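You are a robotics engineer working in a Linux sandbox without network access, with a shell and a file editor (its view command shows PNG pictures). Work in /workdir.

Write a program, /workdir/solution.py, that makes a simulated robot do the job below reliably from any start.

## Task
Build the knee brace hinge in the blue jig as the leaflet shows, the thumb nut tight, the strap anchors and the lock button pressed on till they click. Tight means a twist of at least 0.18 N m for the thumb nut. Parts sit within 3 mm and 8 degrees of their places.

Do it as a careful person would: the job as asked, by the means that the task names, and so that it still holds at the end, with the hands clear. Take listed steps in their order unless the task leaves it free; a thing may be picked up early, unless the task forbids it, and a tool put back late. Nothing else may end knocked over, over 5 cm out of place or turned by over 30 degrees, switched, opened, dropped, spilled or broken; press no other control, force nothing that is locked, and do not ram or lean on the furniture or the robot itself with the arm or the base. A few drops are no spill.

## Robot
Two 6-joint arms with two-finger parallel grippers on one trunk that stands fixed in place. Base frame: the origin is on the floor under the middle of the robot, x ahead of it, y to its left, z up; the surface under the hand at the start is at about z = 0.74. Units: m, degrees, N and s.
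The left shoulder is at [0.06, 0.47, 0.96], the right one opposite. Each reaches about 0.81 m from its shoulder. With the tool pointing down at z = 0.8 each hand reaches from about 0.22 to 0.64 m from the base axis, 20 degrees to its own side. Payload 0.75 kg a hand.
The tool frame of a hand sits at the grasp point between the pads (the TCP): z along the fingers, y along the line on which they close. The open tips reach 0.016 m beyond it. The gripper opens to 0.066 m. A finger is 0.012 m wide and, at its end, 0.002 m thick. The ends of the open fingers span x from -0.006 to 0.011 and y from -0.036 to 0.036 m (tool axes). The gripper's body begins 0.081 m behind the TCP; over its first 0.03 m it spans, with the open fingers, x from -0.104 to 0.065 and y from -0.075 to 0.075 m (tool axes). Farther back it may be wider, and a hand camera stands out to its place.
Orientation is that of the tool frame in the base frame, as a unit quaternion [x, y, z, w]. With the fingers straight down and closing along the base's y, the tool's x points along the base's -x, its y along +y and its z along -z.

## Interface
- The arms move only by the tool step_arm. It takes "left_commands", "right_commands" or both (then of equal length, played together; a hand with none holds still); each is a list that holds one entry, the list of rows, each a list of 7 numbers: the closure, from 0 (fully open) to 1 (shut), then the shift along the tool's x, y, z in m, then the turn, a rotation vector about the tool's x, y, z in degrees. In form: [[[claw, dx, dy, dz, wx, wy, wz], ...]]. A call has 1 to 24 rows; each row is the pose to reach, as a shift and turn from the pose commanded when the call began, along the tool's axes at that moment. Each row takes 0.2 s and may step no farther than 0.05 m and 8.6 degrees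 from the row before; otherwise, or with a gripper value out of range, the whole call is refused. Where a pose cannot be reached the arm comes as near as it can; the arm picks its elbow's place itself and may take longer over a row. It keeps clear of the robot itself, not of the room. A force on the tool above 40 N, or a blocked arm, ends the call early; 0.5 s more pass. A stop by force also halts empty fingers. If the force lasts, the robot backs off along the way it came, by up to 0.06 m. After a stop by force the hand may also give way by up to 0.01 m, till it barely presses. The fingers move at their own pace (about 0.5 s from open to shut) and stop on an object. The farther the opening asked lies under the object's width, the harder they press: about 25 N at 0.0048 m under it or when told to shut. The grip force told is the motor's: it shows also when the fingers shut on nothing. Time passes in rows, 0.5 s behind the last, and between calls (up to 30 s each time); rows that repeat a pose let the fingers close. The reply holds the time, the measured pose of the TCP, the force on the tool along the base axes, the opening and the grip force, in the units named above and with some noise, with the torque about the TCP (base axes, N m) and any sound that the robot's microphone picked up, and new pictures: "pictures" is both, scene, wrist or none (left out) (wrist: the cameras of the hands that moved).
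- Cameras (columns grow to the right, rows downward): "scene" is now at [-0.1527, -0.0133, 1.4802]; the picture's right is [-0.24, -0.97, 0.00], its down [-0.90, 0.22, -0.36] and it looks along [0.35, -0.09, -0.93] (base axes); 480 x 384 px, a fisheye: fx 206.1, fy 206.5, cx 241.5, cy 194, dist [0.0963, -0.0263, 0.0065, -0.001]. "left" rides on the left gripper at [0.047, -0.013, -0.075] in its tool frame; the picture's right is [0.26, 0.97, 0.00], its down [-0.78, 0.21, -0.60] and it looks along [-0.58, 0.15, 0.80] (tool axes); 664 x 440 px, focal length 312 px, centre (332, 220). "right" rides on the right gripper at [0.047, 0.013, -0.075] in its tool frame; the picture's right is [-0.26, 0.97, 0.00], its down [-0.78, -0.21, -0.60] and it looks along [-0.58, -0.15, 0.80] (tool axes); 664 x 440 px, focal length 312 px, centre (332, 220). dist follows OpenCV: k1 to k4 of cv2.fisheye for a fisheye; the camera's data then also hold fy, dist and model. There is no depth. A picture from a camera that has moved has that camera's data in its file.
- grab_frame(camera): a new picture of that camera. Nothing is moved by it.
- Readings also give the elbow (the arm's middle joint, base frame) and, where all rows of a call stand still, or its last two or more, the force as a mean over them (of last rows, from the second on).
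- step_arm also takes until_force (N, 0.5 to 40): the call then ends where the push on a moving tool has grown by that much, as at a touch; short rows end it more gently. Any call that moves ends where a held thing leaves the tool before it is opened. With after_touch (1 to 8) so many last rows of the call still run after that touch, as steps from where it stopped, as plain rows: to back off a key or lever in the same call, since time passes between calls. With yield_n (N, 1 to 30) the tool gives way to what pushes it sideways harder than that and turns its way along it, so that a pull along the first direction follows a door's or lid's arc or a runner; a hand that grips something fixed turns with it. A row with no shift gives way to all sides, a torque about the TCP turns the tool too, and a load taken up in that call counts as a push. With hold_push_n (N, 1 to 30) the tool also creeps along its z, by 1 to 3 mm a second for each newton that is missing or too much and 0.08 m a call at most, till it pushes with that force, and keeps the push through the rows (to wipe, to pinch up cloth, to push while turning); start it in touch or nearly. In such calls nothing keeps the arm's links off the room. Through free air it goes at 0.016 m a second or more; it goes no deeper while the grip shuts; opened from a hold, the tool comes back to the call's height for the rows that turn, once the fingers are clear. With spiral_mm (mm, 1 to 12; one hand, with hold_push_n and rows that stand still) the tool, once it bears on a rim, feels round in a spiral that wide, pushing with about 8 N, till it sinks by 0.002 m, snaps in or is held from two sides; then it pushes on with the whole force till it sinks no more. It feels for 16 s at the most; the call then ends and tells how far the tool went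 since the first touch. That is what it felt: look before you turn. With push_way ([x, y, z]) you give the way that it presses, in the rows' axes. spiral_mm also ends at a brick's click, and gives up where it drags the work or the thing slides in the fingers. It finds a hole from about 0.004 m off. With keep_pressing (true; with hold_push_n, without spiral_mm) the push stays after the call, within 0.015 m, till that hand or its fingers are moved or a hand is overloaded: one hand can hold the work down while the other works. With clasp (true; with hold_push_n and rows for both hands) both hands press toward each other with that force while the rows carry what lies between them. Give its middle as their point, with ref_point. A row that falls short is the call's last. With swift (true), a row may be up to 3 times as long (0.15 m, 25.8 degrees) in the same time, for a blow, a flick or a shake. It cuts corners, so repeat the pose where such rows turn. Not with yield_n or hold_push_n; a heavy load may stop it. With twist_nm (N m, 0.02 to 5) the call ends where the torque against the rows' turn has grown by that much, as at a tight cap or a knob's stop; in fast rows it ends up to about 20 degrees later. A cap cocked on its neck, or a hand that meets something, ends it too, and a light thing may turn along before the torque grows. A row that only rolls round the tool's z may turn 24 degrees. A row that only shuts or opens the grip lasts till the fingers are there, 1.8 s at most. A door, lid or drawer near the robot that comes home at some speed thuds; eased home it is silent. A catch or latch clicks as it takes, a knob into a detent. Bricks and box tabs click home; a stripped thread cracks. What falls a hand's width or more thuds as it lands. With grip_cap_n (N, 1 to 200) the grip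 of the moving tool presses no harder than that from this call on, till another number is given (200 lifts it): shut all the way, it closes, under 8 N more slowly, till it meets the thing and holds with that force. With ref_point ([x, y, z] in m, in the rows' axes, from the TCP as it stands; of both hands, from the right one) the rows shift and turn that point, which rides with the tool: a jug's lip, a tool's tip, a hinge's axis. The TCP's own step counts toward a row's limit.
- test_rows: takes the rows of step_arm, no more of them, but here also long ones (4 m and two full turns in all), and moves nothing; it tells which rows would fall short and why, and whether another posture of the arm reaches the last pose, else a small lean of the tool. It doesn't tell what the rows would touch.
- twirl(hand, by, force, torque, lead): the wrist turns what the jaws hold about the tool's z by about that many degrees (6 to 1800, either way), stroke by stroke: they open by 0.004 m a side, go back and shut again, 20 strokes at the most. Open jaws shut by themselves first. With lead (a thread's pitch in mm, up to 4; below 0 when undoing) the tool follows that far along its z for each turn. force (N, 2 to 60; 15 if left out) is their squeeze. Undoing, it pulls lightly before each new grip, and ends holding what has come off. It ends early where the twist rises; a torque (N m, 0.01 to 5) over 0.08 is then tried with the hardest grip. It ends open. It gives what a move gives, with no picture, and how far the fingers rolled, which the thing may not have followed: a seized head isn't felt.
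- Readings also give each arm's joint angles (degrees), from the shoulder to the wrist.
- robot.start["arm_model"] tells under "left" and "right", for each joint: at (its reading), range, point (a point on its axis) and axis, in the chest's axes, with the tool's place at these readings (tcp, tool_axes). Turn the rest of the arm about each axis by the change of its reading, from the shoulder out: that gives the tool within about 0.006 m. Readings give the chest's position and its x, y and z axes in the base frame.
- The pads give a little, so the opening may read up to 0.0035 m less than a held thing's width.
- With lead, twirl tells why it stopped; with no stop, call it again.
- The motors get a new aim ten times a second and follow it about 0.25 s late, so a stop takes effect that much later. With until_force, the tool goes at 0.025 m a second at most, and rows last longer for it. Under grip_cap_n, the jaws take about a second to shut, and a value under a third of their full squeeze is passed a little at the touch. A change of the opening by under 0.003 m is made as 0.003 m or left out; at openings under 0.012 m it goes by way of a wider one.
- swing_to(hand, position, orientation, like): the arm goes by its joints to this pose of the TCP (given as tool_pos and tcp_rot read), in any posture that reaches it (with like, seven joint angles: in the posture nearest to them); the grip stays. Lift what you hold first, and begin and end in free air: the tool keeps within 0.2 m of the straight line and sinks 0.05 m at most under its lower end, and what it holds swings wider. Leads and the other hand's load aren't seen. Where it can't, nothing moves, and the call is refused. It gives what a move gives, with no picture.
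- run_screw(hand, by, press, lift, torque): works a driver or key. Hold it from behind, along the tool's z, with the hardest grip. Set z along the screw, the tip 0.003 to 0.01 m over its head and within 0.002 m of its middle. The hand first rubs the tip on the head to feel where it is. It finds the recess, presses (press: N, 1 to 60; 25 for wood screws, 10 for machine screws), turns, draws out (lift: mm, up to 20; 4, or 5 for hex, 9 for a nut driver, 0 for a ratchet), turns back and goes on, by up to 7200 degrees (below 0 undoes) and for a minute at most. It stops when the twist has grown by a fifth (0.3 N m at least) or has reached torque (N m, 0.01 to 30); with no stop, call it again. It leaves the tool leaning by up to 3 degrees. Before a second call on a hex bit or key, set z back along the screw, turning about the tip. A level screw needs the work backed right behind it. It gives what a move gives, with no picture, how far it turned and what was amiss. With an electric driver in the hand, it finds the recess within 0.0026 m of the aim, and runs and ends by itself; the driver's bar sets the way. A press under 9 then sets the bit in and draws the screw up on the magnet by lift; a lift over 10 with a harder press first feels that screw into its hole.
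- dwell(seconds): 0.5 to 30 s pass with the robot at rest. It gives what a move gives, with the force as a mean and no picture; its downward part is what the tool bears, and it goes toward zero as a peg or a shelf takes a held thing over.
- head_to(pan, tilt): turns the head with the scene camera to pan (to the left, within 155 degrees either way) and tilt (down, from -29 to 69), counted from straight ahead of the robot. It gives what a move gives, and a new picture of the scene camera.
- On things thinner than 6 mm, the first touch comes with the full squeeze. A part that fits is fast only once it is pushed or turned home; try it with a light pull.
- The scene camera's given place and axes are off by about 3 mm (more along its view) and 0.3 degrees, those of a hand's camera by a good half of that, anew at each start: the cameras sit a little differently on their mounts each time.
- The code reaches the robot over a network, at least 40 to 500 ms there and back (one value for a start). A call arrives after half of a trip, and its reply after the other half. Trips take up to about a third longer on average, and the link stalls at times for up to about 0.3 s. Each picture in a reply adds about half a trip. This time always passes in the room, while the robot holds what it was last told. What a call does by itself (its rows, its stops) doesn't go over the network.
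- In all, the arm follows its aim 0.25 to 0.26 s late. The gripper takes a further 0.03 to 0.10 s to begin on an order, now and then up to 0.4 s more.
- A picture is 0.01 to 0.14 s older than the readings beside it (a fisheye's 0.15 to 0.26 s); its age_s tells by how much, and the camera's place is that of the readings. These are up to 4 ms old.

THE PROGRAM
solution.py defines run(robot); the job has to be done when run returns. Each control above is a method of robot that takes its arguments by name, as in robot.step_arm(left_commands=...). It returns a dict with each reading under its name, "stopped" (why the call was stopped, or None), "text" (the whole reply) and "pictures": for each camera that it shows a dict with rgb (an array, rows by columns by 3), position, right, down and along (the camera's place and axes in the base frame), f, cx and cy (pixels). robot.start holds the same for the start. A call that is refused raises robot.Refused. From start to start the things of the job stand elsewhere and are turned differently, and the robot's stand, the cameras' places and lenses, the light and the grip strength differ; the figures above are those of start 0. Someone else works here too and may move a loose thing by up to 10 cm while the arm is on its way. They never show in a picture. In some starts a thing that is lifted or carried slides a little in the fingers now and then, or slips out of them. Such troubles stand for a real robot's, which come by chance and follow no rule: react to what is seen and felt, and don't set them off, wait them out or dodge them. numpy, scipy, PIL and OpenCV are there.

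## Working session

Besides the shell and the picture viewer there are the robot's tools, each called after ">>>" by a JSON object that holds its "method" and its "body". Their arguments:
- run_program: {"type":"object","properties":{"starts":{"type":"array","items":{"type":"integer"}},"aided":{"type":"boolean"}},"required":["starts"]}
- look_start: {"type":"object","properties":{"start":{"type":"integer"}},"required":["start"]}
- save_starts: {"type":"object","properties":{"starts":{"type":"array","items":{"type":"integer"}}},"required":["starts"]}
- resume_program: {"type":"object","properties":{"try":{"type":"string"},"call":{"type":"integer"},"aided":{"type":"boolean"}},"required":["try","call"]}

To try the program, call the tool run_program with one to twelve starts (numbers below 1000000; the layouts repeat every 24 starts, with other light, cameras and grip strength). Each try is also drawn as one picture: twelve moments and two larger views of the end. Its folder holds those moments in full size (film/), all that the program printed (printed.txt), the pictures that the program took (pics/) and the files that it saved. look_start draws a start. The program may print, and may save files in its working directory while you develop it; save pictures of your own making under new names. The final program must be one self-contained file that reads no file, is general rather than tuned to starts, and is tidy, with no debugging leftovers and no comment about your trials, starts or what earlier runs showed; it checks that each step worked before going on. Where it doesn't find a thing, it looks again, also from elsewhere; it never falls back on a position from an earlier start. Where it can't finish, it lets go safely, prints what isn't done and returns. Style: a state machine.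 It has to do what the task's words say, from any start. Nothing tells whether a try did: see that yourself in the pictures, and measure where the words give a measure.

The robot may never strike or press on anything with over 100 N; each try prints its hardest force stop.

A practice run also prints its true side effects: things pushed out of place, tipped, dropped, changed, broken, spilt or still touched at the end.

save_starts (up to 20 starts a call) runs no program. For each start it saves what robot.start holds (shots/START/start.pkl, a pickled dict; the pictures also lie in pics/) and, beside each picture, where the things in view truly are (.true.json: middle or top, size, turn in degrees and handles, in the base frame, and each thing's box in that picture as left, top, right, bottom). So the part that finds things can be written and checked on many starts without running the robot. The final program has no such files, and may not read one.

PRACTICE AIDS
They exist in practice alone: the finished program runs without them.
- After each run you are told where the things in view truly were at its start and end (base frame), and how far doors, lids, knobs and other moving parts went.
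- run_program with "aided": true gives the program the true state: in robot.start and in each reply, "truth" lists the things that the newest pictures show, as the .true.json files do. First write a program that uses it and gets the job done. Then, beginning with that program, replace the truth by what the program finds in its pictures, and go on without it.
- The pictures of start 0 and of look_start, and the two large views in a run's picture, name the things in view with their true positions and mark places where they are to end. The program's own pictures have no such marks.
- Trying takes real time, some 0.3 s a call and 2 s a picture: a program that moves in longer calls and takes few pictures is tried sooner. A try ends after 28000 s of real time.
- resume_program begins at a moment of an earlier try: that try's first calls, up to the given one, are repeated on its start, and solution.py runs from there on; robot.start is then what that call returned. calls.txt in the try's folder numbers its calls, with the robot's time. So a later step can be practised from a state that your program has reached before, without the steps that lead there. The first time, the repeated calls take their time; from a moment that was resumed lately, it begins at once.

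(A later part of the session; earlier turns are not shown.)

```bash
cd /workdir; cat src/c_vision.py src/d_arm_model.py
```

```text
# ---------------------------------------------------------------- pictures and edges

def table_white(rgb):
    """The colour of the table: the bluer ones among the brightest greys."""
    colours = rgb[::4, ::4].reshape(-1, 3) + 1.0
    level = colours.mean(1)
    greys = colours[np.ptp(colours, axis=1) < 0.25 * level]
    greys = greys[greys.mean(1) > 0.75 * np.percentile(greys.mean(1), 97)] if len(greys) else colours
    blueness = greys[:, 2] / greys[:, 0]
    return np.median(greys[blueness >= np.percentile(blueness, 40)], 0)


class Shot:
    """A hand camera's picture with its colours scaled so that the table is white."""

    def __init__(self, picture, white):
        self.f = picture["f"]
        self.centre = np.array([picture["cx"], picture["cy"]]) - 0.5
        self.image = cv2.GaussianBlur(picture["rgb"].astype(np.float32) / np.float32(white), (0, 0), 0.6)
        self.size = np.array(self.image.shape[1::-1])
        self.slopes = None
        self.likenesses = {}

    def project(self, points):
        return points[..., :2] / np.maximum(points[..., 2:], 1e-4) * self.f + self.centre

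    def rays(self, pixels):
        return np.c_[(pixels - self.centre) / self.f, np.ones(len(pixels))]

    def inside(self, pixels, margin=4):
        return ((pixels > margin) & (pixels < self.size - 1 - margin)).all(-1)

    def colours(self, pixels):
        return cv2.remap(self.image, pixels.astype(np.float32), None, cv2.INTER_LINEAR, borderMode=cv2.BORDER_REPLICATE)

    def likeness(self, colour):
        """For every second pixel, how well it has this colour (0 to 1)."""
        if colour not in self.likenesses:
            offs = {c: self.image[::2, ::2] - COLOUR_MEAN[c] for c in (colour, COLOUR_INDEX["table"])}
            far = {c: (off @ COLOUR_WEIGHT[c] * off).sum(-1) for c, off in offs.items()}
            self.likenesses[colour] = (far[colour] <= far[COLOUR_INDEX["table"]] + 1) / (1 + np.square(far[colour] / 10))
        return self.likenesses[colour]

    def slope_at(self, pixels):
        if self.slopes is None:
            soft = cv2.GaussianBlur(self.image, (0, 0), 1.5)
            self.slopes = np.dstack([cv2.Sobel(soft, -1, 1, 0, scale=0.5), cv2.Sobel(soft, -1, 0, 1, scale=0.5)])
        index = np.clip(np.rint(pixels).astype(int), 0, self.size - 1)
        return self.slopes[index[..., 1], index[..., 0]]


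def contrast_table():
    """For each pair of colours: the direction that tells them apart best, scaled to 1, and how clear that is."""
    means = np.array([COLOURS[c][:3] for c in COLOURS])
    covs = [np.outer(m, m) * COLOURS[c][3] ** 2 + np.outer(m - m.mean(), m - m.mean()) * 0.15 ** 2
            + np.eye(3) * (0.02 + 0.03 * m.mean()) ** 2 for c, m in zip(COLOURS, means)]
    way, clear = np.zeros((len(means), len(means), 3)), np.zeros((len(means), len(means)))
    for i, j in itertools.permutations(range(len(means)), 2):
        direction = np.linalg.solve(covs[i] + covs[j], means[i] - means[j])
        strength = direction @ (means[i] - means[j]) + 1e-9
        way[i, j] = direction / strength
        noise = 0.012 * norm(way[i, j])
        clear[i, j] = min(1.0, np.sqrt(strength) / 2.5, 0.08 / noise) if strength > 0.8 else 0.0
    return means, np.linalg.inv(covs), way, clear


COLOUR_INDEX = {name: i for i, name in enumerate(COLOURS)}
COLOUR_MEAN, COLOUR_WEIGHT, COLOUR_WAY, COLOUR_CLEAR = contrast_table()


class Sketch:
    """How a list of (solids, pose in the camera) would appear in a shot."""

    def __init__(self, shot, things):
        self.shot = shot
        self.things = things
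        self.pieces = []
        for owner, (solids, place) in enumerate(things):
            for solid in solids:
                corners = apply(place, solid.corners)
                ahead = np.flatnonzero(corners[:, 2] > 0.004)
                if len(ahead) < 3:
                    continue
                pixels = shot.project(corners[ahead])
                low, high = pixels.min(0), pixels.max(0)
                if len(ahead) < len(corners):
                    low, high = low - 2000, high + 2000
                if (high > 0).all() and (low < shot.size).all():
                    self.pieces.append((owner, solid, ahead, pixels, low, high))
        self.colours = np.array([COLOUR_INDEX[p[1].colour] for p in self.pieces] + [COLOUR_INDEX["unknown"]])

    def cast(self, pixels):
        """Index of the piece that each pixel shows (-1 for none), and its depth."""
        rays = self.shot.rays(pixels)
        depth, hit = np.full(len(rays), np.inf), np.full(len(rays), -1)
        u, v = pixels[:, 0], pixels[:, 1]
        for k, (owner, solid, _, _, low, high) in enumerate(self.pieces):
            near = np.flatnonzero((u >= low[0]) & (u <= high[0]) & (v >= low[1]) & (v <= high[1]))
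            if len(near):
                place = self.things[owner][1]
                normals = solid.planes[:, :3] @ place[:3, :3].T
                slope = rays[near] @ normals.T + 1e-12
                reach = (normals @ place[:3, 3] - solid.planes[:, 3]) / slope
                enter = np.where(slope < 0, reach, 0).max(1)
                leave = np.where(slope > 0, reach, np.inf).min(1)
                first = (enter < leave) & (enter > 0) & (enter < depth[near])
                depth[near[first]], hit[near[first]] = enter[first], k
        return hit, depth

    def edges(self, spacing=4.0):
        """Points on the visible outlines of the first thing, where the colour should change."""
        found = [np.zeros((0, 6))]
        place = self.things[0][1]
        for k, (owner, solid, ahead, pixels, _, _) in enumerate(self.pieces):
            if owner > 0 or not solid.seen:
                continue
            hull = cv2.convexHull(pixels.astype(np.float32), returnPoints=False)[:, 0]
            after = np.roll(hull, -1)
            sides = pixels[after] - pixels[hull]
            lengths = np.linalg.norm(sides, axis=1) + 1e-9
            useful = np.minimum(lengths, 700)
            ends = np.cumsum(useful)
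            at = np.arange(spacing / 2, ends[-1], spacing if ends[-1] < 700 else 2 * spacing)
            side = np.searchsorted(ends, at)
            part = 1 - (ends[side] - at) / useful[side]
            first, second = ahead[hull[side]], ahead[after[side]]
            depths = apply(place, solid.corners)[:, 2]
            part = part * depths[first] / (part * depths[first] + (1 - part) * depths[second])
            points = solid.corners[first] * (1 - part[:, None]) + solid.corners[second] * part[:, None]
            normals = (sides / lengths[:, None])[side][:, ::-1] * [1, -1]
            found.append(np.c_[np.full(len(at), k), points, normals])
        found = np.vstack(found)
        found = found[self.shot.inside(self.shot.project(apply(place, found[:, 1:4])))]
        piece, points, normals = found[:, 0].astype(int), apply(place, found[:, 1:4]), found[:, 4:]
        offsets = np.array([-2.5, -0.4, 0.4, 2.5, -6.0, 6.0])
        hit, depth = self.cast((self.shot.project(points) + offsets[:, None, None] * normals).reshape(-1, 2))
        hit, depth = hit.reshape(6, -1), depth.reshape(6, -1)
        colour = self.colours[hit]
        finger = colour == COLOUR_INDEX["finger"]
        keep = (hit[1] == piece) & (colour[2] == colour[3]) & (COLOUR_CLEAR[colour[1], colour[2]] > 0)
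        keep &= (colour[0] == colour[1]) | (COLOUR_CLEAR[colour[0], colour[1]] < 0.5)
        keep &= depth[2] > points[:, 2] - 0.002
        keep &= finger[1] | ~(finger[2] | (finger & (depth < points[:, 2] + 0.004)).any(0))
        return Edges(found[keep, 1:4], normals[keep], colour[1][keep], colour[2][keep])


Edges = namedtuple("Edges", "point normal inner outer")


def unlike(colours, index):
    """Squared distance of colours (points by samples by 3) from the colour expected at each point."""
    off = colours - COLOUR_MEAN[index][:, None]
    return (off @ COLOUR_WEIGHT[index] * off).sum(-1)


def find_edges(shot, edges, pixels, reach):
    """Along each normal: the offset of the best-fitting colour step, and how convincing it is (0 to 1)."""
    reach = np.broadcast_to(reach, len(pixels))
    span = int(np.ceil(reach.max())) + 4
    offsets = np.arange(-span, span + 0.1, 0.5)
    line = pixels[:, None] + offsets[:, None] * edges.normal[:, None]
    along = edges.normal[:, None, ::-1] * [1, -1]
    profile = (shot.colours(line) + shot.colours(line + along) + shot.colours(line - along)) / 3
    value = np.einsum("nkc,nc->nk", profile, COLOUR_WAY[edges.inner, edges.outer])
    step = (value[:, 2:-8] + value[:, 3:-7] - value[:, 7:-3] - value[:, 8:-2]) / 2
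    offsets = offsets[5:-5]
    fitting = 1 / (1 + (unlike(profile[:, :-10], edges.inner) + unlike(profile[:, 10:], edges.outer)) / 25)
    peak = np.zeros(step.shape, bool)
    peak[:, 1:-1] = (step[:, 1:-1] >= step[:, :-2]) & (step[:, 1:-1] > step[:, 2:])
    quality = np.clip(step / 0.45, 0, 1) * np.minimum(1.4 * fitting, 1) * peak * (step > 0.1)
    best = np.clip((quality * np.exp(-np.square(offsets / reach[:, None]))).argmax(1), 1, len(offsets) - 2)
    rows = np.arange(len(best))
    before, here, after = step[rows, best - 1], step[rows, best], step[rows, best + 1]
    fine = np.clip(0.5 * (before - after) / np.minimum(before - 2 * here + after, -1e-6), -0.5, 0.5)
    offset = offsets[best] + 0.5 * fine
    return offset, quality[rows, best] * (np.abs(offset) < 1.3 * reach)


def best_shift(shot, edges, pixels, reach):
    """The shift of the whole sketch, up to reach pixels, that lays its edges on the picture's."""
    pick = np.arange(0, len(pixels), max(1, len(pixels) // 250))
    pattern = -np.einsum("nd,nc->ndc", edges.normal[pick], COLOUR_WAY[edges.inner[pick], edges.outer[pick]]).reshape(-1, 6)
    steps = np.arange(-(reach // 2) * 2, reach + 1, 2.0)
    shifts = np.array(list(itertools.product(steps, steps)))
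    response = np.einsum("snk,nk->sn", shot.slope_at(pixels[pick] + shifts[:, None]), pattern.astype(np.float32))
    score = np.clip(response, -0.2, 0.6) @ COLOUR_CLEAR[edges.inner[pick], edges.outer[pick]]
    return shifts[(score * (1 - 0.15 * (shifts ** 2).sum(1) / reach ** 2)).argmax()]


def pixel_slopes(shot, points):
    """How the pixels of points (camera frame) move with a shift and a turn of them about the camera."""
    x, y, z = points.T
    zero = np.zeros(len(z))
    by_shift = (shot.f / z)[:, None, None] * np.stack([np.c_[zero + 1, zero, -x / z], np.c_[zero, zero + 1, -y / z]], 1)
    return np.concatenate([by_shift, np.cross(points[:, None], by_shift)], 2)


# place: the thing's pose in the camera. A step d from there costs d' weight d / 2 - pull' d.
# support: the share of its edges that the picture bears out. count: how many of those there are.
Fit = namedtuple("Fit", "place weight pull support count")


def fit_thing(shot, solids, start, prior, others, carried=()):
    """Lay a thing's edges on the picture, from the pose start with covariance prior. Carried things move with it."""
    place, stiffness = start, np.linalg.inv(prior)
    edges, reach = None, None
    for stage, narrowing in enumerate((None, 1.0, 0.8, 0.55, 0.35, 0.2)):
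        if stage in (0, 4) or norm(gap(place, sketched)[:3]) > 0.002 or norm(gap(place, sketched)[3:]) > 0.03:
            sketched = place
            edges = Sketch(shot, [(solids, place)] + [(s, place @ p) for s, p in carried] + others).edges()
        if len(edges.point) < 10:
            return Fit(place, np.zeros((6, 6)), np.zeros(6), 0.0, 0.0)
        points = apply(place, edges.point)
        pixels = shot.project(points)
        slopes = pixel_slopes(shot, points) @ lever(-place[:3, 3])
        if stage == 0:
            mean = slopes.mean(0)
            doubt = mean @ prior @ mean.T
            reach = min(11.0, 3 * np.sqrt(np.einsum("ndi,ij,ndj->", slopes, prior, slopes) / len(pixels) / 2))
            if np.trace(doubt) > 8:
                shift = best_shift(shot, edges, pixels, min(70, 2.2 * np.sqrt(np.trace(doubt))))
                place = nudge(place, prior @ mean.T @ np.linalg.solve(doubt + np.eye(2), shift))
                off_mean = slopes - mean
                reach = min(reach, 4 + 2.5 * np.sqrt(np.einsum("ndi,ij,ndj->", off_mean, prior, off_mean) / len(pixels) / 2))
            continue
        now = max(2.5, reach * narrowing)
        offset, quality = find_edges(shot, edges, pixels, now)
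        per_mm = shot.f * MM / points[:, 2]
        clear = COLOUR_CLEAR[edges.inner, edges.outer]
        noise = np.hypot(0.25 * now, 0.2 * per_mm)
        weights = quality * clear / (noise ** 2 + offset ** 2)
        rows = np.c_[np.einsum("nd,ndk->nk", edges.normal, slopes), np.hypot(0.25, 0.1 * per_mm)]
        weight, pull = rows.T @ (rows * weights[:, None]), rows.T @ (weights * offset)
        swelling = weight[:6, 6] / (weight[6, 6] + 1)
        weight, pull = weight[:6, :6] - np.outer(swelling, weight[6, :6]), pull[:6] - swelling * pull[6]
        step = np.linalg.solve(weight + stiffness, pull + stiffness @ gap(start, place))
        place, pull = nudge(place, step), pull - weight @ step
    good = clear @ ((quality > 0.25) & (np.abs(offset - rows[:, :6] @ step) < 0.9 + 0.25 * per_mm))
    size = np.ptp(edges.point, axis=0).max() + 0.005
    softer = np.linalg.inv(np.eye(6) + weight @ spread(0.1 * MM, 0.15 * MM / size))
    return Fit(place, softer @ weight, softer @ pull, good / (clear.sum() + 2), good)


# ---------------------------------------------------------------- finding things

class Pattern:
    """Points on a thing's top with their colours, and points just beside it."""

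    def __init__(self, solids):
        corners = np.vstack([solid.corners for solid in solids])
        cell = max(0.7 * MM, np.ptp(corners, axis=0).max() / 250)
        origin = corners[:, :2].min(0) - 14 * cell
        owner = np.zeros((np.ptp(corners[:, :2], axis=0) / cell + 29).astype(int)[::-1], np.uint8)
        solids = sorted(solids, key=lambda solid: solid.corners[:, 2].max())
        for k, solid in enumerate(solids):
            fill_hull(owner, (solid.corners[:, :2] - origin) / cell, k + 1)
        tops = np.array([0] + [solid.corners[:, 2].max() for solid in solids])
        colours = np.array([0] + [COLOUR_INDEX[solid.colour] for solid in solids])

        def some(mask, count):
            cells = np.argwhere(mask)
            cells = cells[np.random.default_rng(0).permutation(len(cells))[:count]]
            return cells[:, ::-1] * cell + origin, owner[tuple(cells.T)]

        inner, which = some((owner > 0) & (grown(owner, 2) == 255 - grown(255 - owner, 2)), 70)
        self.inner, self.colours = np.c_[inner, tops[which]], colours[which]
        self.main = np.bincount(self.colours).argmax()
        beside = some((grown(owner, 8) > 0) & (grown(owner, 4) == 0), 40)[0]
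        self.beside = [np.c_[beside, np.full(len(beside), z)] for z in (0, np.median(self.inner[:, 2]))]


def spot(shot, camera, hidden, pattern, places, yaws):
    """Of upright poses at these places and yaws, the best-looking ones that lie apart, as (score, pose)."""
    view = inverse(camera)

    def sample(points, colour):
        pixels = shot.project(points)
        index = np.clip(pixels / 2, 0, np.array(hidden.shape[::-1]) - 1).astype(int)
        unseen = hidden[index[..., 1], index[..., 0]] | ~shot.inside(pixels, 1) | (points[..., 2] < 0.02)
        return np.where(unseen, 0.25, shot.likeness(colour)[index[..., 1], index[..., 0]])

    centres = apply(view, places)
    probes = pattern.inner[pattern.colours == pattern.main][:12] @ view[:3, :3].T
    likely = sample(centres[:, None] + probes, pattern.main).mean(1) > 0.33
    places, centres = places[likely], centres[likely]
    scores = np.zeros((len(places), len(yaws)))
    for k, yaw in enumerate(yaws):
        axes = (view[:3, :3] @ rot_z(yaw)).T
        for colour in np.unique(pattern.colours):
            scores[:, k] += sample(centres[:, None] + pattern.inner[pattern.colours == colour] @ axes, colour).sum(1)
        spill = np.minimum(*[sample(centres[:, None] + points @ axes, pattern.main) for points in pattern.beside])
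        scores[:, k] = scores[:, k] / len(pattern.inner) - spill.mean(1)
    found = []
    while len(found) < 5 and scores.size and scores.max() > 0.3:
        at, k = np.unravel_index(scores.argmax(), scores.shape)
        found.append((scores[at, k], pose(places[at], rot_z(yaws[k]))))
        scores[np.linalg.norm(places - places[at], axis=1) < 0.022] = 0
    return found


def find_board(picture, board, tint):
    """The pose of the bluish (tint 1) or brownish (-1) oblong board in the head's picture, or None."""
    cell, white = 0.003, table_white(picture["rgb"])
    low, high = board.corners.min(0), board.corners.max(0)
    size = (np.rint((high - low)[1::-1] / cell / 2).astype(int) * 2 + 1)
    lens = np.array([[picture["f"], 0, picture["cx"] - 0.5], [0, picture["fy"], picture["cy"] - 0.5], [0, 0, 1]])
    cells = np.dstack(np.meshgrid(np.arange(-90, 91), np.arange(-170, 171), [0], indexing="ij")) * cell
    best = (0.35, None)
    for yaw in np.arange(-20, 20.5, 1) * DEG:
        places = apply(pose([0.55, 0, TABLE_Z + 0.7 * high[2]], rot_z(yaw)), cells)
        seen = apply(inverse(picture_pose(picture)), places)
        pixels = cv2.fisheye.distortPoints(seen[..., :2] / seen[..., 2:], lens, np.array(picture["dist"], float))
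        colours = cv2.remap(picture["rgb"], pixels.astype(np.float32), None, cv2.INTER_LINEAR) / white
        tinted = np.clip(tint * (colours[..., 2] - colours[..., 0]) / 0.25 - 0.2, 0, 1)
        inner, outer = (cv2.boxFilter(tinted, -1, tuple(s.tolist()), normalize=False) for s in (size, size + 12))
        score = (inner - 1.5 * (outer - inner)) / size.prod()
        if score.max() > best[0]:
            centre = places[np.unravel_index(score.argmax(), score.shape)] - rot_z(yaw) @ (low + high) / 2
            best = (score.max(), pose([*centre[:2], TABLE_Z], rot_z(yaw)))
    return best[1]


def picture_pose(picture):
    axes = np.array([picture["right"], picture["down"], picture["along"]]).T
    return pose(picture["position"], Rotation.from_matrix(axes).as_matrix())


# ---------------------------------------------------------------- the arms' geometry

UPPER_ARM, FOREARM, HAND, FULL_OPENING = 0.3059, 0.3, 0.2, 0.066
JOINT_LOW = np.array([-170, -85, 19, -170, -98, -170])
JOINT_HIGH = np.array([170, 81, 160, 170, 120, 170])
JOINT_ZERO = np.array([0, 11.31, -11.31, 0, 0, 0]) * DEG


def shoulder(hand):
    return np.array([0.06, 0.47 * SIDE[hand], 0.96])


def camera_mount(hand):
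    side = SIDE[hand]
    right, along = np.array([0.2563 * side, 0.9666, 0]), np.array([-0.5769, 0.1523 * side, 0.8025])
    axes = Rotation.from_matrix(np.c_[right, np.cross(along, right), along]).as_matrix()
    return pose([0.0471, -0.0125 * side, -0.0753], axes)


def forward(hand, q):
    """The tool's pose at these joint angles, and how a step of it follows from a step of the joints."""
    side = SIDE[hand]
    axes = ([0, 0, -side], [0, 1, 0], [0, 1, 0], [0, 0, -side], [0, 1, 0], [0, 0, -side])
    links = (0, UPPER_ARM, FOREARM, 0, 0, HAND)
    rotation, point, joints = np.eye(3), shoulder(hand), []
    for axis, angle, link in zip(axes, q, links):
        joints.append((point, rotation @ axis))
        rotation = rotation @ turn(np.multiply(axis, angle))
        point = point + rotation[:, 2] * link
    points, ways = np.array(joints).transpose(1, 0, 2)
    return pose(point, rotation), np.c_[np.cross(ways, point - points), ways].T


def joints_for(hand, tool, near=None):
    """Elbow-up joint angles for a tool pose; of the two wrist postures, the one that is nearer to near."""
    side = SIDE[hand]
    wrist = tool[:3, 3] - HAND * tool[:3, 2] - shoulder(hand)
    length = min(norm(wrist), UPPER_ARM + FOREARM - 1e-6)
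    heading = np.arctan2(wrist[1], wrist[0])
    elbow = np.arccos(np.clip((length ** 2 - UPPER_ARM ** 2 - FOREARM ** 2) / (2 * UPPER_ARM * FOREARM), -1, 1))
    lift = np.arctan2(norm(wrist[:2]), wrist[2]) - np.arctan2(FOREARM * np.sin(elbow), UPPER_ARM + FOREARM * np.cos(elbow))
    rest = (rot_z(heading) @ rot_y(lift + elbow)).T @ tool[:3, :3]
    roll, bend, spin = np.arctan2(rest[1, 2], rest[0, 2]), np.arccos(np.clip(rest[2, 2], -1, 1)), np.arctan2(rest[2, 1], -rest[2, 0])
    options = [np.array([-side * heading, lift, elbow, wrap(-side * (roll + flip)), bend * sign, wrap(-side * (spin + flip))])
               for flip, sign in ((0, 1), (np.pi, -1))]
    if near is None:
        return min(options, key=lambda q: abs(q[3]))
    return min(options, key=lambda q: np.abs(q - near)[3:].sum())


def weight_torques(hand, q):
    """About what the arm's own weight asks of each joint."""
    tool, slopes = forward(hand, q)
    torques = slopes.T @ lever(-0.11 * tool[:3, 2]).T @ [0, 0, -9.0, 0, 0, 0]
    return torques + np.array([0, 3.8 * np.sin(q[1]), 0, 0, 0, 0]) + np.array([0, 1.4, 1.4, 0, 0, 0]) * np.sin(q[1] + q[2])


def leaning(heading, tilt):
    """The tool's orientation with the fingers leaning toward heading by tilt, and closing level."""
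    return rot_z(heading) @ rot_y(-tilt) @ np.diag([-1.0, 1.0, -1.0])


def heading_to(hand, point):
    return np.arctan2(point[1] - shoulder(hand)[1], point[0] - shoulder(hand)[0])


def stretch(hand, tool):
    """How far the wrist would be from the shoulder."""
    return norm(tool[:3, 3] - HAND * tool[:3, 2] - shoulder(hand))
```

```bash
cd /workdir; cat /tmp/x.py; cat dev/z_dev.py dev/build.py dev/t_plan.py; grep -v "  ? \| jig \| tray " runs/021_start3/log.txt | tail -130 | cut -c1-220
```

```text
old_place, old_release = Job.place, Job.release
def place(self):
    part, plan, arm, gate = self.part, self.plan, self.plan.arm, self.step.gate * MM
    if part.name == 'nut':
        self.placed[HUB].loosen(spread(0.8 * MM, 0.0, 0.0, 0.0)); self.placed[PLATE].loosen(spread(0.8 * MM, 0.0, 0.0, 0.0))
        self.tie(self.placed[PLATE], self.placed[HUB], STEPS[PLATE])
        return old_place(self)
    self.go(arm, self.over(gate + 0.025, 0.03))
    self.scene.look(arm, *self.guides(), part)
    for aside in SEARCH[:3]:
        self.aside = rot_z(heading_of(arm.tool.world())) @ [*aside, 0] * MM
        self.come_down(arm, lambda: self.over(gate + 1.5 * MM), self.held_point, 0.7 * MM, *self.guides(), part)
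        arm.sink(self.over(0), self.held_point())
        part.loosen(0.1 * HELD)
        self.scene.look(arm, part)
        LOG(f"entered {aside}", arm=arm, goal=self.over(0), point=self.held_point())
        if self.miss()[2] < gate - 1.8 * MM: return self.press
        arm.rise(0.008, 0.006, free=False)
    raise StopIteration
def press(self):
    part, plan, arm = self.part, self.plan, self.plan.arm
    for force in (7, 12, 17, 22, 28):
        way = arm.giving_way(); arm.creep(18 * MM, force, way)
        LOG(f"press {force} way {(way / norm(way)).round(2)}", arm=arm, goal=self.over(0), point=self.held_point())
        part.loosen(0.1 * HELD)
        self.scene.look(arm, part)
        if self.miss()[2] < 0.8 * MM: break
    return self.release
def release(self):
    nut = self.part.name == 'nut'
    nxt = old_release(self)
    if not nut: return nxt
    self.stroke = plan_stroke(self.arms.values(), Relief(self.scene.standing(self.part)), raised(self.part.world(), -7.3 * MM))
    arm = self.stroke.arm; arm.open_on_the_way(0.048); self.strokes = 0
    goal = lambda: shifted(self.stroke.hold, self.part.world()[:3, 3])
    self.go(arm, backed(goal(), 0.04, 0.02)); self.scene.look(arm, self.part)
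    self.come_down(arm, goal, lambda: GRIP_POINT, 1.2 * MM, self.part)
    return self.screw
def height(self): return (inverse(self.scene.jig.world()) @ self.part.world())[2, 3] / MM
def stroke(self, angle, cap, steps=1):
    part, arm = self.part, self.stroke.arm
    centre = part.world()[:3, 3]; goal = shifted(self.stroke.hold, centre)
    arm.grip(0, grip_cap_n=cap)
    LOG(f"gripped {cap} force {arm.reply[arm.hand + '_gripper_force']} twist {arm.twist(centre):.2f}", arm=arm, goal=goal)
    for k in range(1, steps + 1):
        end = raised(swivelled(goal, centre, -angle * k / steps), -1.5 * MM)
        arm.swivel(end, centre, -angle / steps, False)
        LOG(f"turned twist {arm.twist(centre):.2f} {arm.reply[arm.hand + '_ft_torque']}", arm=arm, goal=end)
    twist = arm.twist(centre)
    arm.grip(0.048)
    LOG(f"opened twist {arm.twist(centre):.2f}")
    arm.swivel(goal, centre, angle)
    part.local = part.local @ pose(rotation=rot_z(-angle))
    part.loosen(spread(0.4 * MM, 0.5 * DEG, 8 * DEG, 0.7 * MM))
    self.scene.look(arm, part)
    LOG(f"stroke {self.strokes} height {height(self):.1f} twist {arm.twist(centre):.2f}", arm=arm, goal=shifted(self.stroke.hold, part.world()[:3, 3]))
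    self.strokes += 1
    return twist
def screw(self):
    for k in range(40):
        twist = stroke(self, self.stroke.angle, 9)
        if twist > 0.2 or height(self) < 53.2 or k == 7 and height(self) > 60: break
    for cap in (9, 14, 200): stroke(self, 24 * DEG, cap, 4)
    arm = self.stroke.arm; arm.rise(0.04, free=False)
    self.scene.look(arm, *self.placed[5:])
    return self.choose
Job.place, Job.press, Job.release, Job.screw = place, press, release, screw
Job.relay = []; Job.aside = np.zeros(3)


# ======== DEV ONLY
import pickle, io, os, time, traceback
DEV = dict(calls=[], n=0, shot=None, im=None, t=0.0, cpu=time.process_time(), out=None)
np.set_printoptions(suppress=True, linewidth=200)

def say(text):
    if DEV['out'] is None: DEV['out'] = open('log.txt', 'w')
    DEV['out'].write(f"[{DEV['n']:3d} {DEV['t']:6.1f}] {text}\n"); DEV['out'].flush()

class Recorder:
    def __init__(s, robot): s.robot = robot; s.start = robot.start; s.Refused = robot.Refused
    def __getattr__(s, name):
        def call(**kw):
            reply = getattr(s.robot, name)(**kw); DEV['n'] += 1; DEV['t'] = reply.get('t', DEV['t'])
            if reply.get('truth'): DEV['truth'] = reply['truth']
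            slim = dict(reply); slim['pictures'] = {c: {k: v for k, v in p.items() if k != 'rgb'} for c, p in reply.get('pictures', {}).items()}
            DEV['calls'].append((DEV['n'], name, kw, slim))
            extra = [l for l in reply['text'].split('\n') if l and not l.startswith(('t:', 'left', 'right', 'chest', 'head pan', 'truth', 'pictures')) and name != 'grab_frame']
            if extra or reply.get('stopped'): say(f"    ! {name} {reply.get('stopped')} {extra}"[:400])
            return reply
        return call

class Pk(pickle.Pickler):
    def persistent_id(s, o):
        if isinstance(o, Recorder): return 'robot'
        if isinstance(o, type) and globals().get(o.__name__) is o: return 'class:' + o.__name__
        if type(o).__name__ == 'Kind': return 'kind:' + [n for n, k in KINDS.items() if k is o][0]
    def reducer_override(s, o):
        if not isinstance(o, type) and globals().get(type(o).__name__) is type(o) and not isinstance(o, tuple):
            return object.__new__(type(o)).__reduce_ex__(1)[:2] + (o.__dict__,)
        if isinstance(o, tuple) and hasattr(o, '_fields'): return type(o), tuple(o)
        return NotImplemented

def load_snapshot(path, robot):
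    class Up(pickle.Unpickler):
        def persistent_load(s, i):
            return robot if i == 'robot' else KINDS[i[5:]] if i.startswith('kind:') else globals()[i[6:]]
    return Up(open(path, 'rb')).load()

def flush_overlay():
    if DEV['im'] is not None: cv2.imwrite(f"ov/{DEV['imn']:03d}.jpg", DEV['im'][::-1, ::-1], [1, 88]); DEV['im'] = None

def LOG(text, shot=None, arm=None, thing=None, fit=None, job=None, state=None, goal=None, point=None):
    if job is not None:
        flush_overlay(); os.makedirs('snap', exist_ok=True)
        with open(f"snap/{DEV['n']:03d}_{state.__name__}.pkl", 'wb') as f: Pk(f).dump((job, state.__name__, DEV['n']))
        pickle.dump(DEV['calls'], open('calls.pkl', 'wb'))
        say(f"== {state.__name__} step {len(job.placed)} cpu {time.process_time() - DEV['cpu']:.0f}")
        if len(job.placed) >= DEV.get('stop', 99): raise StopIteration
        return
    if goal is not None:
        p = GRIP_POINT if point is None else point; T = arm.tool.world(); way = -goal[:2, 0] / norm(goal[:2, 0]); R = np.array([[*way, 0], [-way[1], way[0], 0], [0, 0, 1]])
        text = f"  {text}: miss {(R @ (apply(T, p) - apply(goal, p)) / MM).round(1)} {(R @ gap(T, goal)[3:] / DEG).round(1)} F {(R @ arm.reply[arm.hand + '_force']).round(0)} open {arm.opening / MM:.1f}"
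    if shot is not None:
        os.makedirs('ov', exist_ok=True)
        if shot is not DEV['shot']:
            flush_overlay(); DEV.update(shot=shot, imn=DEV['n'], im=np.clip(shot.image[..., ::-1] * 215, 0, 255).astype(np.uint8).copy())
        if DEV['im'] is not None:
            th = [(thing.kind.solids, fit.place)] + [(s, inverse(arm.camera.local) @ p) for s, p in arm.fingers()] + [([prism('table', oblong(3000, 3000), 900, 910, False)], np.eye(4))]
            e = Sketch(shot, th).edges(5); col = (0, 200, 0) if thing.name in ('jig', 'tray') else (0, 0, 255)
            for p in shot.project(apply(fit.place, e.point)): cv2.circle(DEV['im'], tuple(np.rint(p * 16).astype(int).tolist()), 8, col, -1, cv2.LINE_AA, 4)
        place, cov = thing.belief.expect(arm.camera, thing); Rw = arm.camera.world()[:3, :3]
        text += f" d {(both_halves(Rw) @ gap(fit.place, place) / ([MM] * 3 + [DEG] * 3)).round(1)} s {thing.belief.surprise(arm.camera, thing, fit):.0f}"
        T = DEV.get('truth'); T = T.get('things', T) if isinstance(T, dict) else T
        if T and thing.name not in ('jig', 'tray'):
            W = arm.camera.world() @ fit.place; near = [t for t in T if thing.name.split()[0] in t['name'] and norm(np.subtract(t['centre'], W[:3, 3])) < 0.13]
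            if near:
                t = min(near, key=lambda t: norm(np.subtract(t['centre'], W[:3, 3])))
                text += f" | seen {(W[:3, 3] / MM).round(1)} true {t['centre'][:2]} foot {t['foot_top_z'][0]} yaw {t['yaw']} tilt {t['tilt']}"
    say(text)

def run(robot):
    robot = Recorder(robot); DEV.update(CONFIG)
    try:
        if DEV.get('snap'):
            job, state, DEV['n'] = load_snapshot(DEV['snap'], robot); state = getattr(job, DEV.get('state', state))
        else:
            job = Job(robot); state = job.start
        job.run(state)
    except StopIteration: pass
    except Exception:
        say(traceback.format_exc()); print(traceback.format_exc()[-600:])
    flush_overlay(); pickle.dump(DEV['calls'], open('calls.pkl', 'wb'))
    print('placed', len(job.placed), 't', DEV['t'], 'calls', DEV['n'], 'cpu', round(time.process_time() - DEV['cpu']))
"""build.py [final | key=value ...]"""
import sys,glob,re
src=''.join(open(f).read() for f in sorted(glob.glob('/workdir/src/[a-y]_*.py')))
if sys.argv[1:]==['final']:
    src=re.sub(r'(?m)^\s*LOG\(.*\n','',src); assert 'LOG' not in src
else:
    cfg={k:(int(v) if v.lstrip('-').isdigit() else v) for k,v in (a.split('=') for a in sys.argv[1:])}
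    src+=open('/workdir/dev/z_dev.py').read()+f'\nCONFIG = {cfg!r}\n'
    if 'extra' in cfg: src+=open(cfg['extra']).read()
compile(src,'solution.py','exec'); open('/workdir/solution.py','w').write(src); print(len(src.splitlines()),'lines')
from lib import *
FX=pickle.load(open('dev/fixtures.pkl','rb'))
NM={'padded cuff':'cuff','round knee pad':'pad','hinge hub':'hub','thumb nut':'nut','lock button':'button','strap anchor':'anchor'}
first=int(sys.argv[1])
hd=lambda T:np.arctan2(T[1,2],T[0,2])/DEG
for s in map(int,sys.argv[2:]):
    t0=time.time(); d=pickle.load(open(f'shots/{s}/start.pkl','rb')); sc=Scene(Fake(d)); c=np.eye(6)*1e-6
    jig=sc.add('jig',None,FX[s][0],c,c); tray=sc.add('tray',None,FX[s][1],c,c); A=sc.arms.values()
    for n,*at in TRAY_PLACES: sc.add(n,tray,pose(np.array(at)*MM),c,c)
    for t in truth(s):
        if t['name'] in NM:
            P=pose([*t['centre'][:2],.74],rot_z((t['yaw']+90)*DEG)); sc.add(NM[t['name']],None,P@pose([-.0075*(t['name']=='hinge hub'),0,0]),c,c)
    placed={}; out=[f'{jig.world()[:2,3].round(3)} {yaw_of(jig.world())/DEG:.0f}']
    for k,st in enumerate(STEPS):
        seat=jig.world()@pose(apply(placed[st.on].local if st.on in placed else pose([0,NESTS[st.on][0]*MM if st.name=='anchor' else 0,0]),[st.x*MM,st.y*MM,0])*[1,1,0]+[0,0,st.z*MM])
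        cand=[p for p in sc.things if p.name==st.name and p.parent is not jig]
        if not cand:
            cand=[sc.add(st.name,None,pose([.62,.33*(-1 if st.name in('nut','button') or k>17 else 1),.74]),c,c)]; out.append('?')
        if k<first: p=cand[0]; p.put(jig,inverse(jig.world())@seat,c,c); placed[k]=p; continue
        R=lambda p:Relief([o for o in sc.things if o is not p])
        ok=[x for x in [(plan_move(A,R(p),p.kind,p.world(),seat,st.fall*MM),p) for p in cand] if x[0]]
        if not ok:
            p=cand[0]; pl=plan_relay(A,R(p),p.kind,p.world(),seat,st.fall*MM,[tray.world()@sp for sp in RELAY_SPOTS])
            if pl:
                out.append(f'relay:{pl.arm.hand[0]} c{pl.cost:.0f} t{180-tilt_of(pl.hold)/DEG:.0f}'); p.put(None,pl.seat,c,c); ok=[(plan_move(A,R(p),p.kind,p.world(),seat,st.fall*MM),p)]
        if not ok: out.append(f'{st.name[:5]}:NONE'); p=cand[0]; p.put(jig,inverse(jig.world())@seat,c,c); placed[k]=p; continue
        pl,p=min(ok,key=lambda x:x[0].cost)
        out.append(f'{st.name[:5]}:{pl.arm.hand[0]} c{pl.cost:.0f} t{180-tilt_of(pl.hold)/DEG:.0f} {hd(pl.start@pl.hold):.0f}>{hd(pl.seat@pl.hold):.0f} d{pl.drop/MM:.0f}')
        if st.name=='nut':
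            sk=plan_stroke(A,R(p),seat); out.append(f'stroke {sk.arm.hand[0]} t{180-tilt_of(sk.hold)/DEG:.0f} {sk.angle/DEG:.0f}')
        p.put(jig,inverse(jig.world())@seat,c,c); placed[k]=p
    print(s,round(time.time()-t0),' | '.join(out))
[955 1551.5]   glide: miss [-1.5 -0.5  2.4] [-0.3 -0.1  0.2] F [-4.  2.  1.] open 34.0
[956 1552.5]   glide: miss [-0.8 -0.3  0.9] [-0.3 -0.1  0.1] F [-5.  3.  1.] open 34.0
[957 1553.5]   glide: miss [ 0.3 -0.   0.6] [-0.3 -0.2  0.1] F [-5.  3.  0.] open 34.0
[957 1553.5]   grasp: miss [ 0.3 -0.   0.6] [-0.3 -0.2  0.1] F [-5.  3.  0.] open 34.0
[958 1554.8]   opening 20.7 of 22
[959 1556.6] == set_down step 15 cpu 9
[962 1567.2]   right button 0.96 n72 d [-0.1 -0.3  0.7  0.2 -0.8 -0.2] s 1 | seen [431.2   9.9 774.1] true [0.43, 0.007] foot 0.772 yaw -5.0 tilt 0
[963 1569.6]   hover: miss [ 0.1 -1.7 11.6] [-0.2 -0.5  0.1] F [1. 0. 0.] open 20.7
[964 1570.8]   glide: miss [-0.7 -1.2  7.2] [-0.2 -0.5  0.1] F [ 0. -1.  1.] open 20.7
[965 1572.0]   glide: miss [-0.4 -0.7  2.8] [-0.1 -0.5  0. ] F [ 0. -0.  1.] open 20.7
[966 1573.0]   glide: miss [ 0.  -0.4  2.2] [-0.2 -0.4  0.1] F [ 0. -0.  5.] open 20.7
[967 1574.0]   glide: miss [ 0.1 -0.4  2.1] [-0.2 -0.6  0.1] F [-0. -1.  6.] open 20.7
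[968 1575.0]   glide: miss [ 0.1 -0.4  2.1] [-0.2 -0.6  0.1] F [ 2. -1.  6.] open 20.7
[970 1578.3] == choose step 15 cpu 9
[970 1578.3] plan button left cost 4.8 tilt 35 drop 0.0 relay False
[970 1578.3] == pick step 15 cpu 9
[974 1590.4]   left button 0.97 n68 d [ 0.3  1.9  0.5 -0.   0.  -0.4] s 1 | seen [432.6  13.5 747.7] true [0.431, 0.009] foot 0.748 yaw -4.0 tilt 0
[975 1593.5]   hover: miss [0.5 0.1 5.8] [ 0.  -0.2  0.2] F [-3. -3.  1.] open 33.7
[976 1593.5]   left button 0.82 n80 d [-0.   0.8  0.6 -0.   0.1 -0.3] s 3 | seen [432.5  14.2 747.9] true [0.431, 0.009] foot 0.748 yaw -4.0 tilt 0
[976 1593.5]   hover: miss [ 0.3 -0.9  6.2] [ 0.1 -0.2  0.4] F [-3. -3.  1.] open 33.7
[977 1595.2]   glide: miss [ 0.3 -0.7  2. ] [ 0.1 -0.2  0.4] F [-1. -2.  0.] open 33.7
[978 1596.1]   glide: miss [ 0.4  0.2 -0.4] [ 0.1 -0.2  0.4] F [-2. -3.  2.] open 33.7
[978 1596.1]   grasp: miss [ 0.4  0.2 -0.4] [ 0.1 -0.2  0.4] F [-2. -3.  2.] open 33.7
[979 1597.5]   opening 20.7 of 22
[980 1599.3] == place step 15 cpu 9
[983 1607.5]   left thigh bar 0.72 n101 d [-0.4  1.3 -0.   0.2 -0.1  0.4] s 25 | seen [595.6  16.4 771. ] true [0.592, 0.115] foot 0.771 yaw -90.0 tilt 0
[983 1607.5]   left button 0.97 n70 d [-1.5 -0.1  0.7  0.1  0.2  0.2] s 4 | seen [565.3  67.8 808.2] true [0.565, 0.063] foot 0.808 yaw 91.0 tilt 1
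[984 1610.2]   hover: miss [-1.3  0.1  8.2] [-0.  -0.3  0.1] F [-3.  4.  1.] open 20.7
[985 1610.2]   left thigh bar 0.76 n136 d [-0.5 -0.2  0.1 -0.  -0.  -0.1] s 1 | seen [594.9  16.3 771.2] true [0.592, 0.115] foot 0.771 yaw -90.0 tilt 0
[985 1610.2]   left button 0.97 n69 d [-0.8 -0.1  0.4  0.   0.1  0. ] s 2 | seen [591.7  71.2 794.3] true [0.592, 0.066] foot 0.794 yaw 91.0 tilt 0
[985 1610.2]   hover: miss [-1.5 -0.1  8.6] [-0.1 -0.2  0.1] F [-3.  4.  1.] open 20.7
[986 1611.9]   glide: miss [-1.1 -0.3  3.8] [-0.1 -0.1  0.1] F [-3.  4.  0.] open 20.7
[987 1613.1]   glide: miss [ 0.4 -1.1  1.1] [-0.3 -0.3 -0. ] F [-3.  2.  2.] open 20.7
[988 1614.1]   glide: miss [ 0.4  0.2 -1.9] [-0.1 -0.1  0.1] F [-5.  3.  0.] open 20.7
[989 1615.4]   sink 8.6: miss [0.9 0.1 5.3] [-0.2 -0.2  0.1] F [-8.  5.  5.] open 20.7
[990 1616.5]   sink 5.3: miss [ 0.9 -0.   5.3] [-0.2 -0.2  0.1] F [-7.  5.  5.] open 20.7
[991 1617.7]   sink 5.3: miss [ 1.  -0.1  5.3] [-0.2 -0.2  0.1] F [-6.  5.  5.] open 20.7
[992 1617.7]   left button 0.94 n68 d [-0.7 -0.   0.4  0.4  0.2  0.4] s 1 | seen [593.8  71.  780.9] true [0.594, 0.066] foot 0.78 yaw 91.0 tilt 0
[992 1617.7]   entered (-0.6, 0): miss [ 0.4 -0.3  5.8] [0.1 0.  0.4] F [-6.  5.  5.] open 20.7
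[992 1617.7] == press step 15 cpu 10
[993 1620.2]   press 7 way [-0.32  0.19 -0.93]: miss [ 0.6 -2.1  5.8] [-0.1 -0.7  0.3] F [-5.  3.  9.] open 20.7
[994 1620.2]   left button 0.90 n63 d [-0.2  0.   0.1 -0.   0.2  0.2] s 0 | seen [593.8  69.3 780.9] true [0.594, 0.064] foot 0.78 yaw 90.0 tilt 1
[995 1622.7]   press 12 way [-0.32  0.19 -0.93]: miss [ 0.5 -2.1  5.8] [-0.3 -1.1  0.4] F [-7.  4. 14.] open 20.7
[996 1622.7]   left button 0.90 n63 d [-0.1 -0.1  0.  -0.2  0.  -0.3] s 0 | seen [593.8  69.1 780.9] true [0.594, 0.064] foot 0.779 yaw 90.0 tilt 1
[997 1625.1]   press 17 way [-0.32  0.19 -0.93]: miss [ 0.3 -2.3  5.7] [-1.1 -2.1 -0.2] F [-8.  3. 17.] open 20.7
[998 1625.1]   left button 0.89 n63 d [ 0.1 -0.   0.  -0.3 -0.  -0.1] s 0 | seen [593.8  69.1 780.8] true [0.594, 0.064] foot 0.779 yaw 90.0 tilt 2
[999 1627.6]   press 22 way [-0.32  0.2  -0.93]: miss [ 0.8 -2.4  5.3] [-2.2 -3.3 -0.4] F [-10.   5.  22.] open 20.7
[1000 1627.6]   left button 0.89 n62 d [-0.4  0.1  0.2  0.9  1.7 -0.1] s 1 | seen [593.8  69.1 780.8] true [0.594, 0.064] foot 0.779 yaw 90.0 tilt 2
[1001 1630.1]   press 28 way [-0.31  0.21 -0.93]: miss [ 2.5 -1.7 -0.3] [-2.2 -2.9 -0.7] F [-5.  4. 26.] open 21.1
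[1002 1630.1]   left button 0.50 n34 d [-1.1 -1.   0.4  2.1  9.6  0.2] s 18 | seen [595.2  68.8 775.2] true [0.594, 0.065] foot 0.773 yaw 89.0 tilt 17
[1002 1630.1] == release step 15 cpu 11
[1006 1636.8]   left button 0.96 n45 d [-1.1 -0.2 -1.8  0.   0.2 -1.6] s 28 | seen [593.1  71.1 773.3] true [0.592, 0.065] foot 0.773 yaw 88.0 tilt 0
[1006 1636.8] placed button [True] [-0.6 -0.3 -1.9  0.1  0.3 -1.9]
[1006 1636.8] == choose step 16 cpu 11
[1006 1636.8] plan anchor left cost 1.4 tilt 15 drop 0.0 relay False
[1006 1636.8] == pick step 16 cpu 11
[1008 1643.0]   left anchor 0.98 n119 d [-0.1  0.  -0.1  0.   0.2  0.1] s 1 | seen [589.1 454.4 739.9] true [0.59, 0.448] foot 0.74 yaw -94.0 tilt 0
[1009 1646.1]   hover: miss [-0.4 -2.3 11.1] [0.1 0.1 0.2] F [-2. -1.  1.] open 39.8
[1010 1646.1]   left anchor 0.99 n181 d [-0.2 -0.1 -0.2 -0.1  0.2  0.1] s 1 | seen [589.1 454.3 739.7] true [0.59, 0.448] foot 0.74 yaw -94.0 tilt 0
[1010 1646.1]   hover: miss [-0.3 -2.2 11.3] [0.1 0.  0.1] F [-2. -1.  1.] open 39.8
[1011 1647.7]   glide: miss [ 0.1 -1.8  7.2] [ 0.1 -0.1  0.1] F [-2. -1.  2.] open 39.8
[1012 1648.8]   glide: miss [ 0.3 -0.3  3.3] [ 0.1 -0.1  0.1] F [-3. -0.  1.] open 39.8
[1013 1649.8]   glide: miss [ 0.1 -0.1  1.7] [ 0.1 -0.1  0. ] F [-3.  0.  2.] open 39.8
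[1014 1650.8]   glide: miss [0.4 0.1 0.2] [ 0.1 -0.1  0. ] F [-3.  0.  1.] open 39.8
[1014 1650.8]   grasp: miss [0.4 0.1 0.2] [ 0.1 -0.1  0. ] F [-3.  0.  1.] open 39.8
[1015 1652.1]   opening 26.9 of 28
[1016 1653.9] == place step 16 cpu 12
[1018 1657.5]   left cuff 0.97 n97 d [ 0.8  0.8  0.7 -0.5  0.1 -0.5] s 33 | seen [593.3 210.9 759.8] true [0.592, 0.205] foot 0.759 yaw -90.0 tilt 0
[1018 1657.5]   left anchor 0.99 n136 d [ 0.5 -0.   0.2  0.   0.2  0.1] s 1 | seen [560.5 209.2 813.3] true [0.56, 0.204] foot 0.813 yaw -90.0 tilt 0
[1019 1660.4]   hover: miss [1.2 0.7 9.2] [ 0.1 -0.2  0.2] F [0. 0. 1.] open 26.9
[1020 1660.4]   left cuff 0.92 n22 d [ 0.  -0.2 -0.9 -0.5  0.5 -0. ] s 1 | seen [593.5 210.9 759.5] true [0.592, 0.205] foot 0.759 yaw -90.0 tilt 0
[1020 1660.4]   left anchor 0.98 n150 d [ 0.1  0.  -0.   0.  -0.   0. ] s 0 | seen [594.2 211.6 795.8] true [0.594, 0.206] foot 0.795 yaw -90.0 tilt 1
[1020 1660.4]   hover: miss [1.2 0.7 9.3] [ 0.2 -0.3  0.1] F [0. 0. 1.] open 26.9
[1021 1662.2]   glide: miss [1.5 0.3 5.3] [ 0.1 -0.4  0.2] F [ 1. -0.  2.] open 26.9
[1022 1663.4]   glide: miss [ 0.4 -0.9  1.2] [ 0.1 -0.4  0.2] F [ 1. -1.  0.] open 26.9
[1023 1664.4]   glide: miss [-0.  -0.9 -1.1] [ 0.  -0.4  0. ] F [ 0. -0.  1.] open 26.9
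[1024 1666.5]   hover: miss [ 1.7  0.2 11. ] [-0.2 -0.2  0.2] F [ 1.  0. -0.] open 26.9
[1025 1667.7]   glide: miss [0.5 0.1 6.6] [-0.2 -0.1  0.2] F [0. 0. 1.] open 26.9
[1026 1668.8]   glide: miss [ 0.6 -0.   1.6] [-0.2 -0.1  0.1] F [ 1. -1.  1.] open 26.9
[1027 1669.8]   glide: miss [ 0.6 -0.4 -0.1] [-0.2 -0.1  0.1] F [ 0. -1.  1.] open 26.9
[1028 1671.4]   sink 11.4: miss [-0.3 -0.2 -0.8] [-0.1 -0.   0.1] F [ 1. -1.  1.] open 26.9
[1029 1671.4]   left anchor 0.94 n148 d [-0.   0.   0.1  0.   0.  -0. ] s 0 | seen [592.6 210.6 774.4] true [0.592, 0.205] foot 0.774 yaw -90.0 tilt 1
[1029 1671.4]   entered (-0.6, 0): miss [-0.3 -0.3 -0.6] [0.  0.1 0. ] F [ 1. -1.  1.] open 26.9
[1029 1671.4] == press step 16 cpu 12
[1030 1673.8]   press 7 way [-0.4   0.17 -0.9 ]: miss [ 0.1 -0.5 -2.1] [ 0.  -0.5  0. ] F [ 0. -1.  9.] open 26.9
[1031 1673.8]   left anchor 0.93 n146 d [-0.   0.   0.   0.1  0.   0.1] s 0 | seen [593.1 210.4 773. ] true [0.592, 0.205] foot 0.772 yaw -90.0 tilt 1
[1031 1673.8] == release step 16 cpu 12
[1035 1679.7]   left anchor 0.93 n109 d [-1.3 -0.2 -1.2  0.1  0.5 -2. ] s 17 | seen [592.3 210.7 773.8] true [0.592, 0.205] foot 0.773 yaw -92.0 tilt 0
[1035 1679.7] placed anchor [True] [-1.3 -0.2 -0.6  0.1  0.3 -1.9]
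[1035 1679.7] == choose step 17 cpu 12
[1035 1679.7] plan anchor left cost 2.5 tilt 23 drop 0.0 relay False
[1035 1679.7] == pick step 17 cpu 13
[1037 1684.8]   left anchor 0.20 n24 d [-6.3 12.7 -0.3 -0.   0.1 -0.5] s 677 | seen [543.  378.8 739.7] true [0.545, 0.381] foot 0.74 yaw -93.0 tilt 0
[1037 1684.8] == search step 17 cpu 13
[1039 1688.7]   + anchor [0.544 0.387] 178 d [ 0.2 -0.  -0.4 -0.   0.3 -0.1] s 0 | seen [543.9 387.  739.6] true [0.545, 0.381] foot 0.74 yaw -93.0 tilt 0
[1039 1688.7] == choose step 17 cpu 13
[1039 1688.7] plan anchor left cost 2.9 tilt 23 drop 0.0 relay False
[1039 1688.7] == pick step 17 cpu 13
[1041 1692.9]   left anchor 0.98 n119 d [-0.  -0.5 -0.1  0.   0.2  0.1] s 1 | seen [543.7 386.5 739.9] true [0.545, 0.381] foot 0.74 yaw -93.0 tilt 0
[1042 1695.9]   hover: miss [ 1.   0.  10.9] [-0.  -0.3  0.1] F [-2.  1.  1.] open 39.8
[1043 1695.9]   left anchor 0.99 n182 d [-0.5 -0.5  0.   0.1  0.3 -0.1] s 2 | seen [543.2 386.2 740. ] true [0.545, 0.381] foot 0.74 yaw -93.0 tilt 0
[1043 1695.9]   hover: miss [ 1.4  0.5 10.9] [-0.1 -0.4  0.1] F [-2.  1.  1.] open 39.8
[1044 1698.3]   hover: miss [-0.  -0.1 11.1] [-0.4 -0.2  0. ] F [-2.  1.  1.] open 39.8
[1045 1699.5]   glide: miss [0.7 0.2 7. ] [-0.2 -0.2  0.1] F [-3.  0.  2.] open 39.8
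[1046 1700.6]   glide: miss [0.5 0.6 3.4] [-0.1 -0.2 -0. ] F [-3.  0.  1.] open 39.8
[1047 1701.6]   glide: miss [0.4 0.8 1.7] [-0.1 -0.   0.1] F [-2.  0.  1.] open 39.8
[1048 1702.6]   glide: miss [0.8 0.6 0.5] [-0.1 -0.2  0.1] F [-1.  1.  0.] open 39.8
[1048 1702.6]   grasp: miss [0.8 0.6 0.5] [-0.1 -0.2  0.1] F [-1.  1.  0.] open 39.8
[1049 1704.0]   opening 26.9 of 28
[1050 1705.8] == place step 17 cpu 13
[1052 1709.6]   left cuff 0.98 n124 d [ 0.4  1.   0.5 -0.4  0.1 -0.6] s 32 | seen [594.2 121.2 760.1] true [0.593, 0.115] foot 0.759 yaw -90.0 tilt 0
[1052 1709.6]   left anchor 0.99 n152 d [-0.  -0.  -0.  -0.   0.3  0.2] s 0 | seen [560.1 119.7 813.5] true [0.559, 0.114] foot 0.813 yaw -90.0 tilt 0
[1053 1712.7]   hover: miss [ 1.6 -0.1 10.5] [ 0.1 -0.1  0.1] F [0. 0. 0.] open 26.9
[1054 1712.7]   left cuff 0.88 n15 d [ 0.1  0.1 -0.9  0.4  0.6  0.5] s 2 | seen [594.6 121.4 759.5] true [0.593, 0.115] foot 0.759 yaw -90.0 tilt 0
[1054 1712.7]   left anchor 0.99 n155 d [-0.  -0.   0.1 -0.  -0.1 -0. ] s 0 | seen [595.4 121.3 797. ] true [0.594, 0.115] foot 0.796 yaw -90.0 tilt 0
[1054 1712.7]   hover: miss [ 1.4 -0.1 10.4] [-0.  -0.1  0.1] F [0. 0. 0.] open 26.9
[1055 1714.4]   glide: miss [ 1.5 -0.8  6.9] [-0.1 -0.1  0.2] F [ 0. -0.  1.] open 26.9
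[1056 1715.5]   glide: miss [0.1 0.2 1.6] [-0.  -0.1  0.1] F [ 1. -0.  1.] open 26.9
[1057 1716.5]   glide: miss [-0.1  0.2  0.5] [-0.  -0.1  0.1] F [ 1. -1.  1.] open 26.9
[1058 1718.0]   sink 12.0: miss [ 0.2 -0.2  1.5] [-0.1 -0.2  0.1] F [ 1. -0.  1.] open 26.9
[1059 1719.0]   sink 1.5: miss [-0.6  0.4 -2. ] [0.1 0.  0.1] F [-2.  1.  1.] open 26.9
[1060 1719.0]   left anchor 0.95 n146 d [-0.1  0.1  0.1  0.3  0.1  0.2] s 0 | seen [593.5 121.8 773.4] true [0.592, 0.116] foot 0.773 yaw -90.0 tilt 0
[1060 1719.0]   entered (-0.6, 0): miss [-0.5  0.4 -1.7] [0.3 0.2 0.2] F [-2.  1.  1.] open 26.9
[1060 1719.0] == press step 17 cpu 14
[1061 1721.5]   press 7 way [-0.35  0.18 -0.92]: miss [ 0.6 -0.6 -1.7] [ 0.1 -0.5  0. ] F [ 0. -1.  8.] open 26.9
[1062 1721.5]   left anchor 0.94 n145 d [-0.1 -0.   0.   0.   0.  -0. ] s 0 | seen [594.5 120.8 773.4] true [0.593, 0.115] foot 0.772 yaw -90.0 tilt 1
[1062 1721.5] == release step 17 cpu 14
[1066 1727.4]   left anchor 0.94 n105 d [-1.1  0.1 -1.2 -0.   0.4 -2.2] s 17 | seen [593.5 121.5 773.8] true [0.592, 0.115] foot 0.773 yaw -92.0 tilt 0
[1066 1727.4] placed anchor [True] [-1.3  0.  -0.7  0.   0.3 -2.1]
[1066 1727.4] == choose step 18 cpu 14
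```

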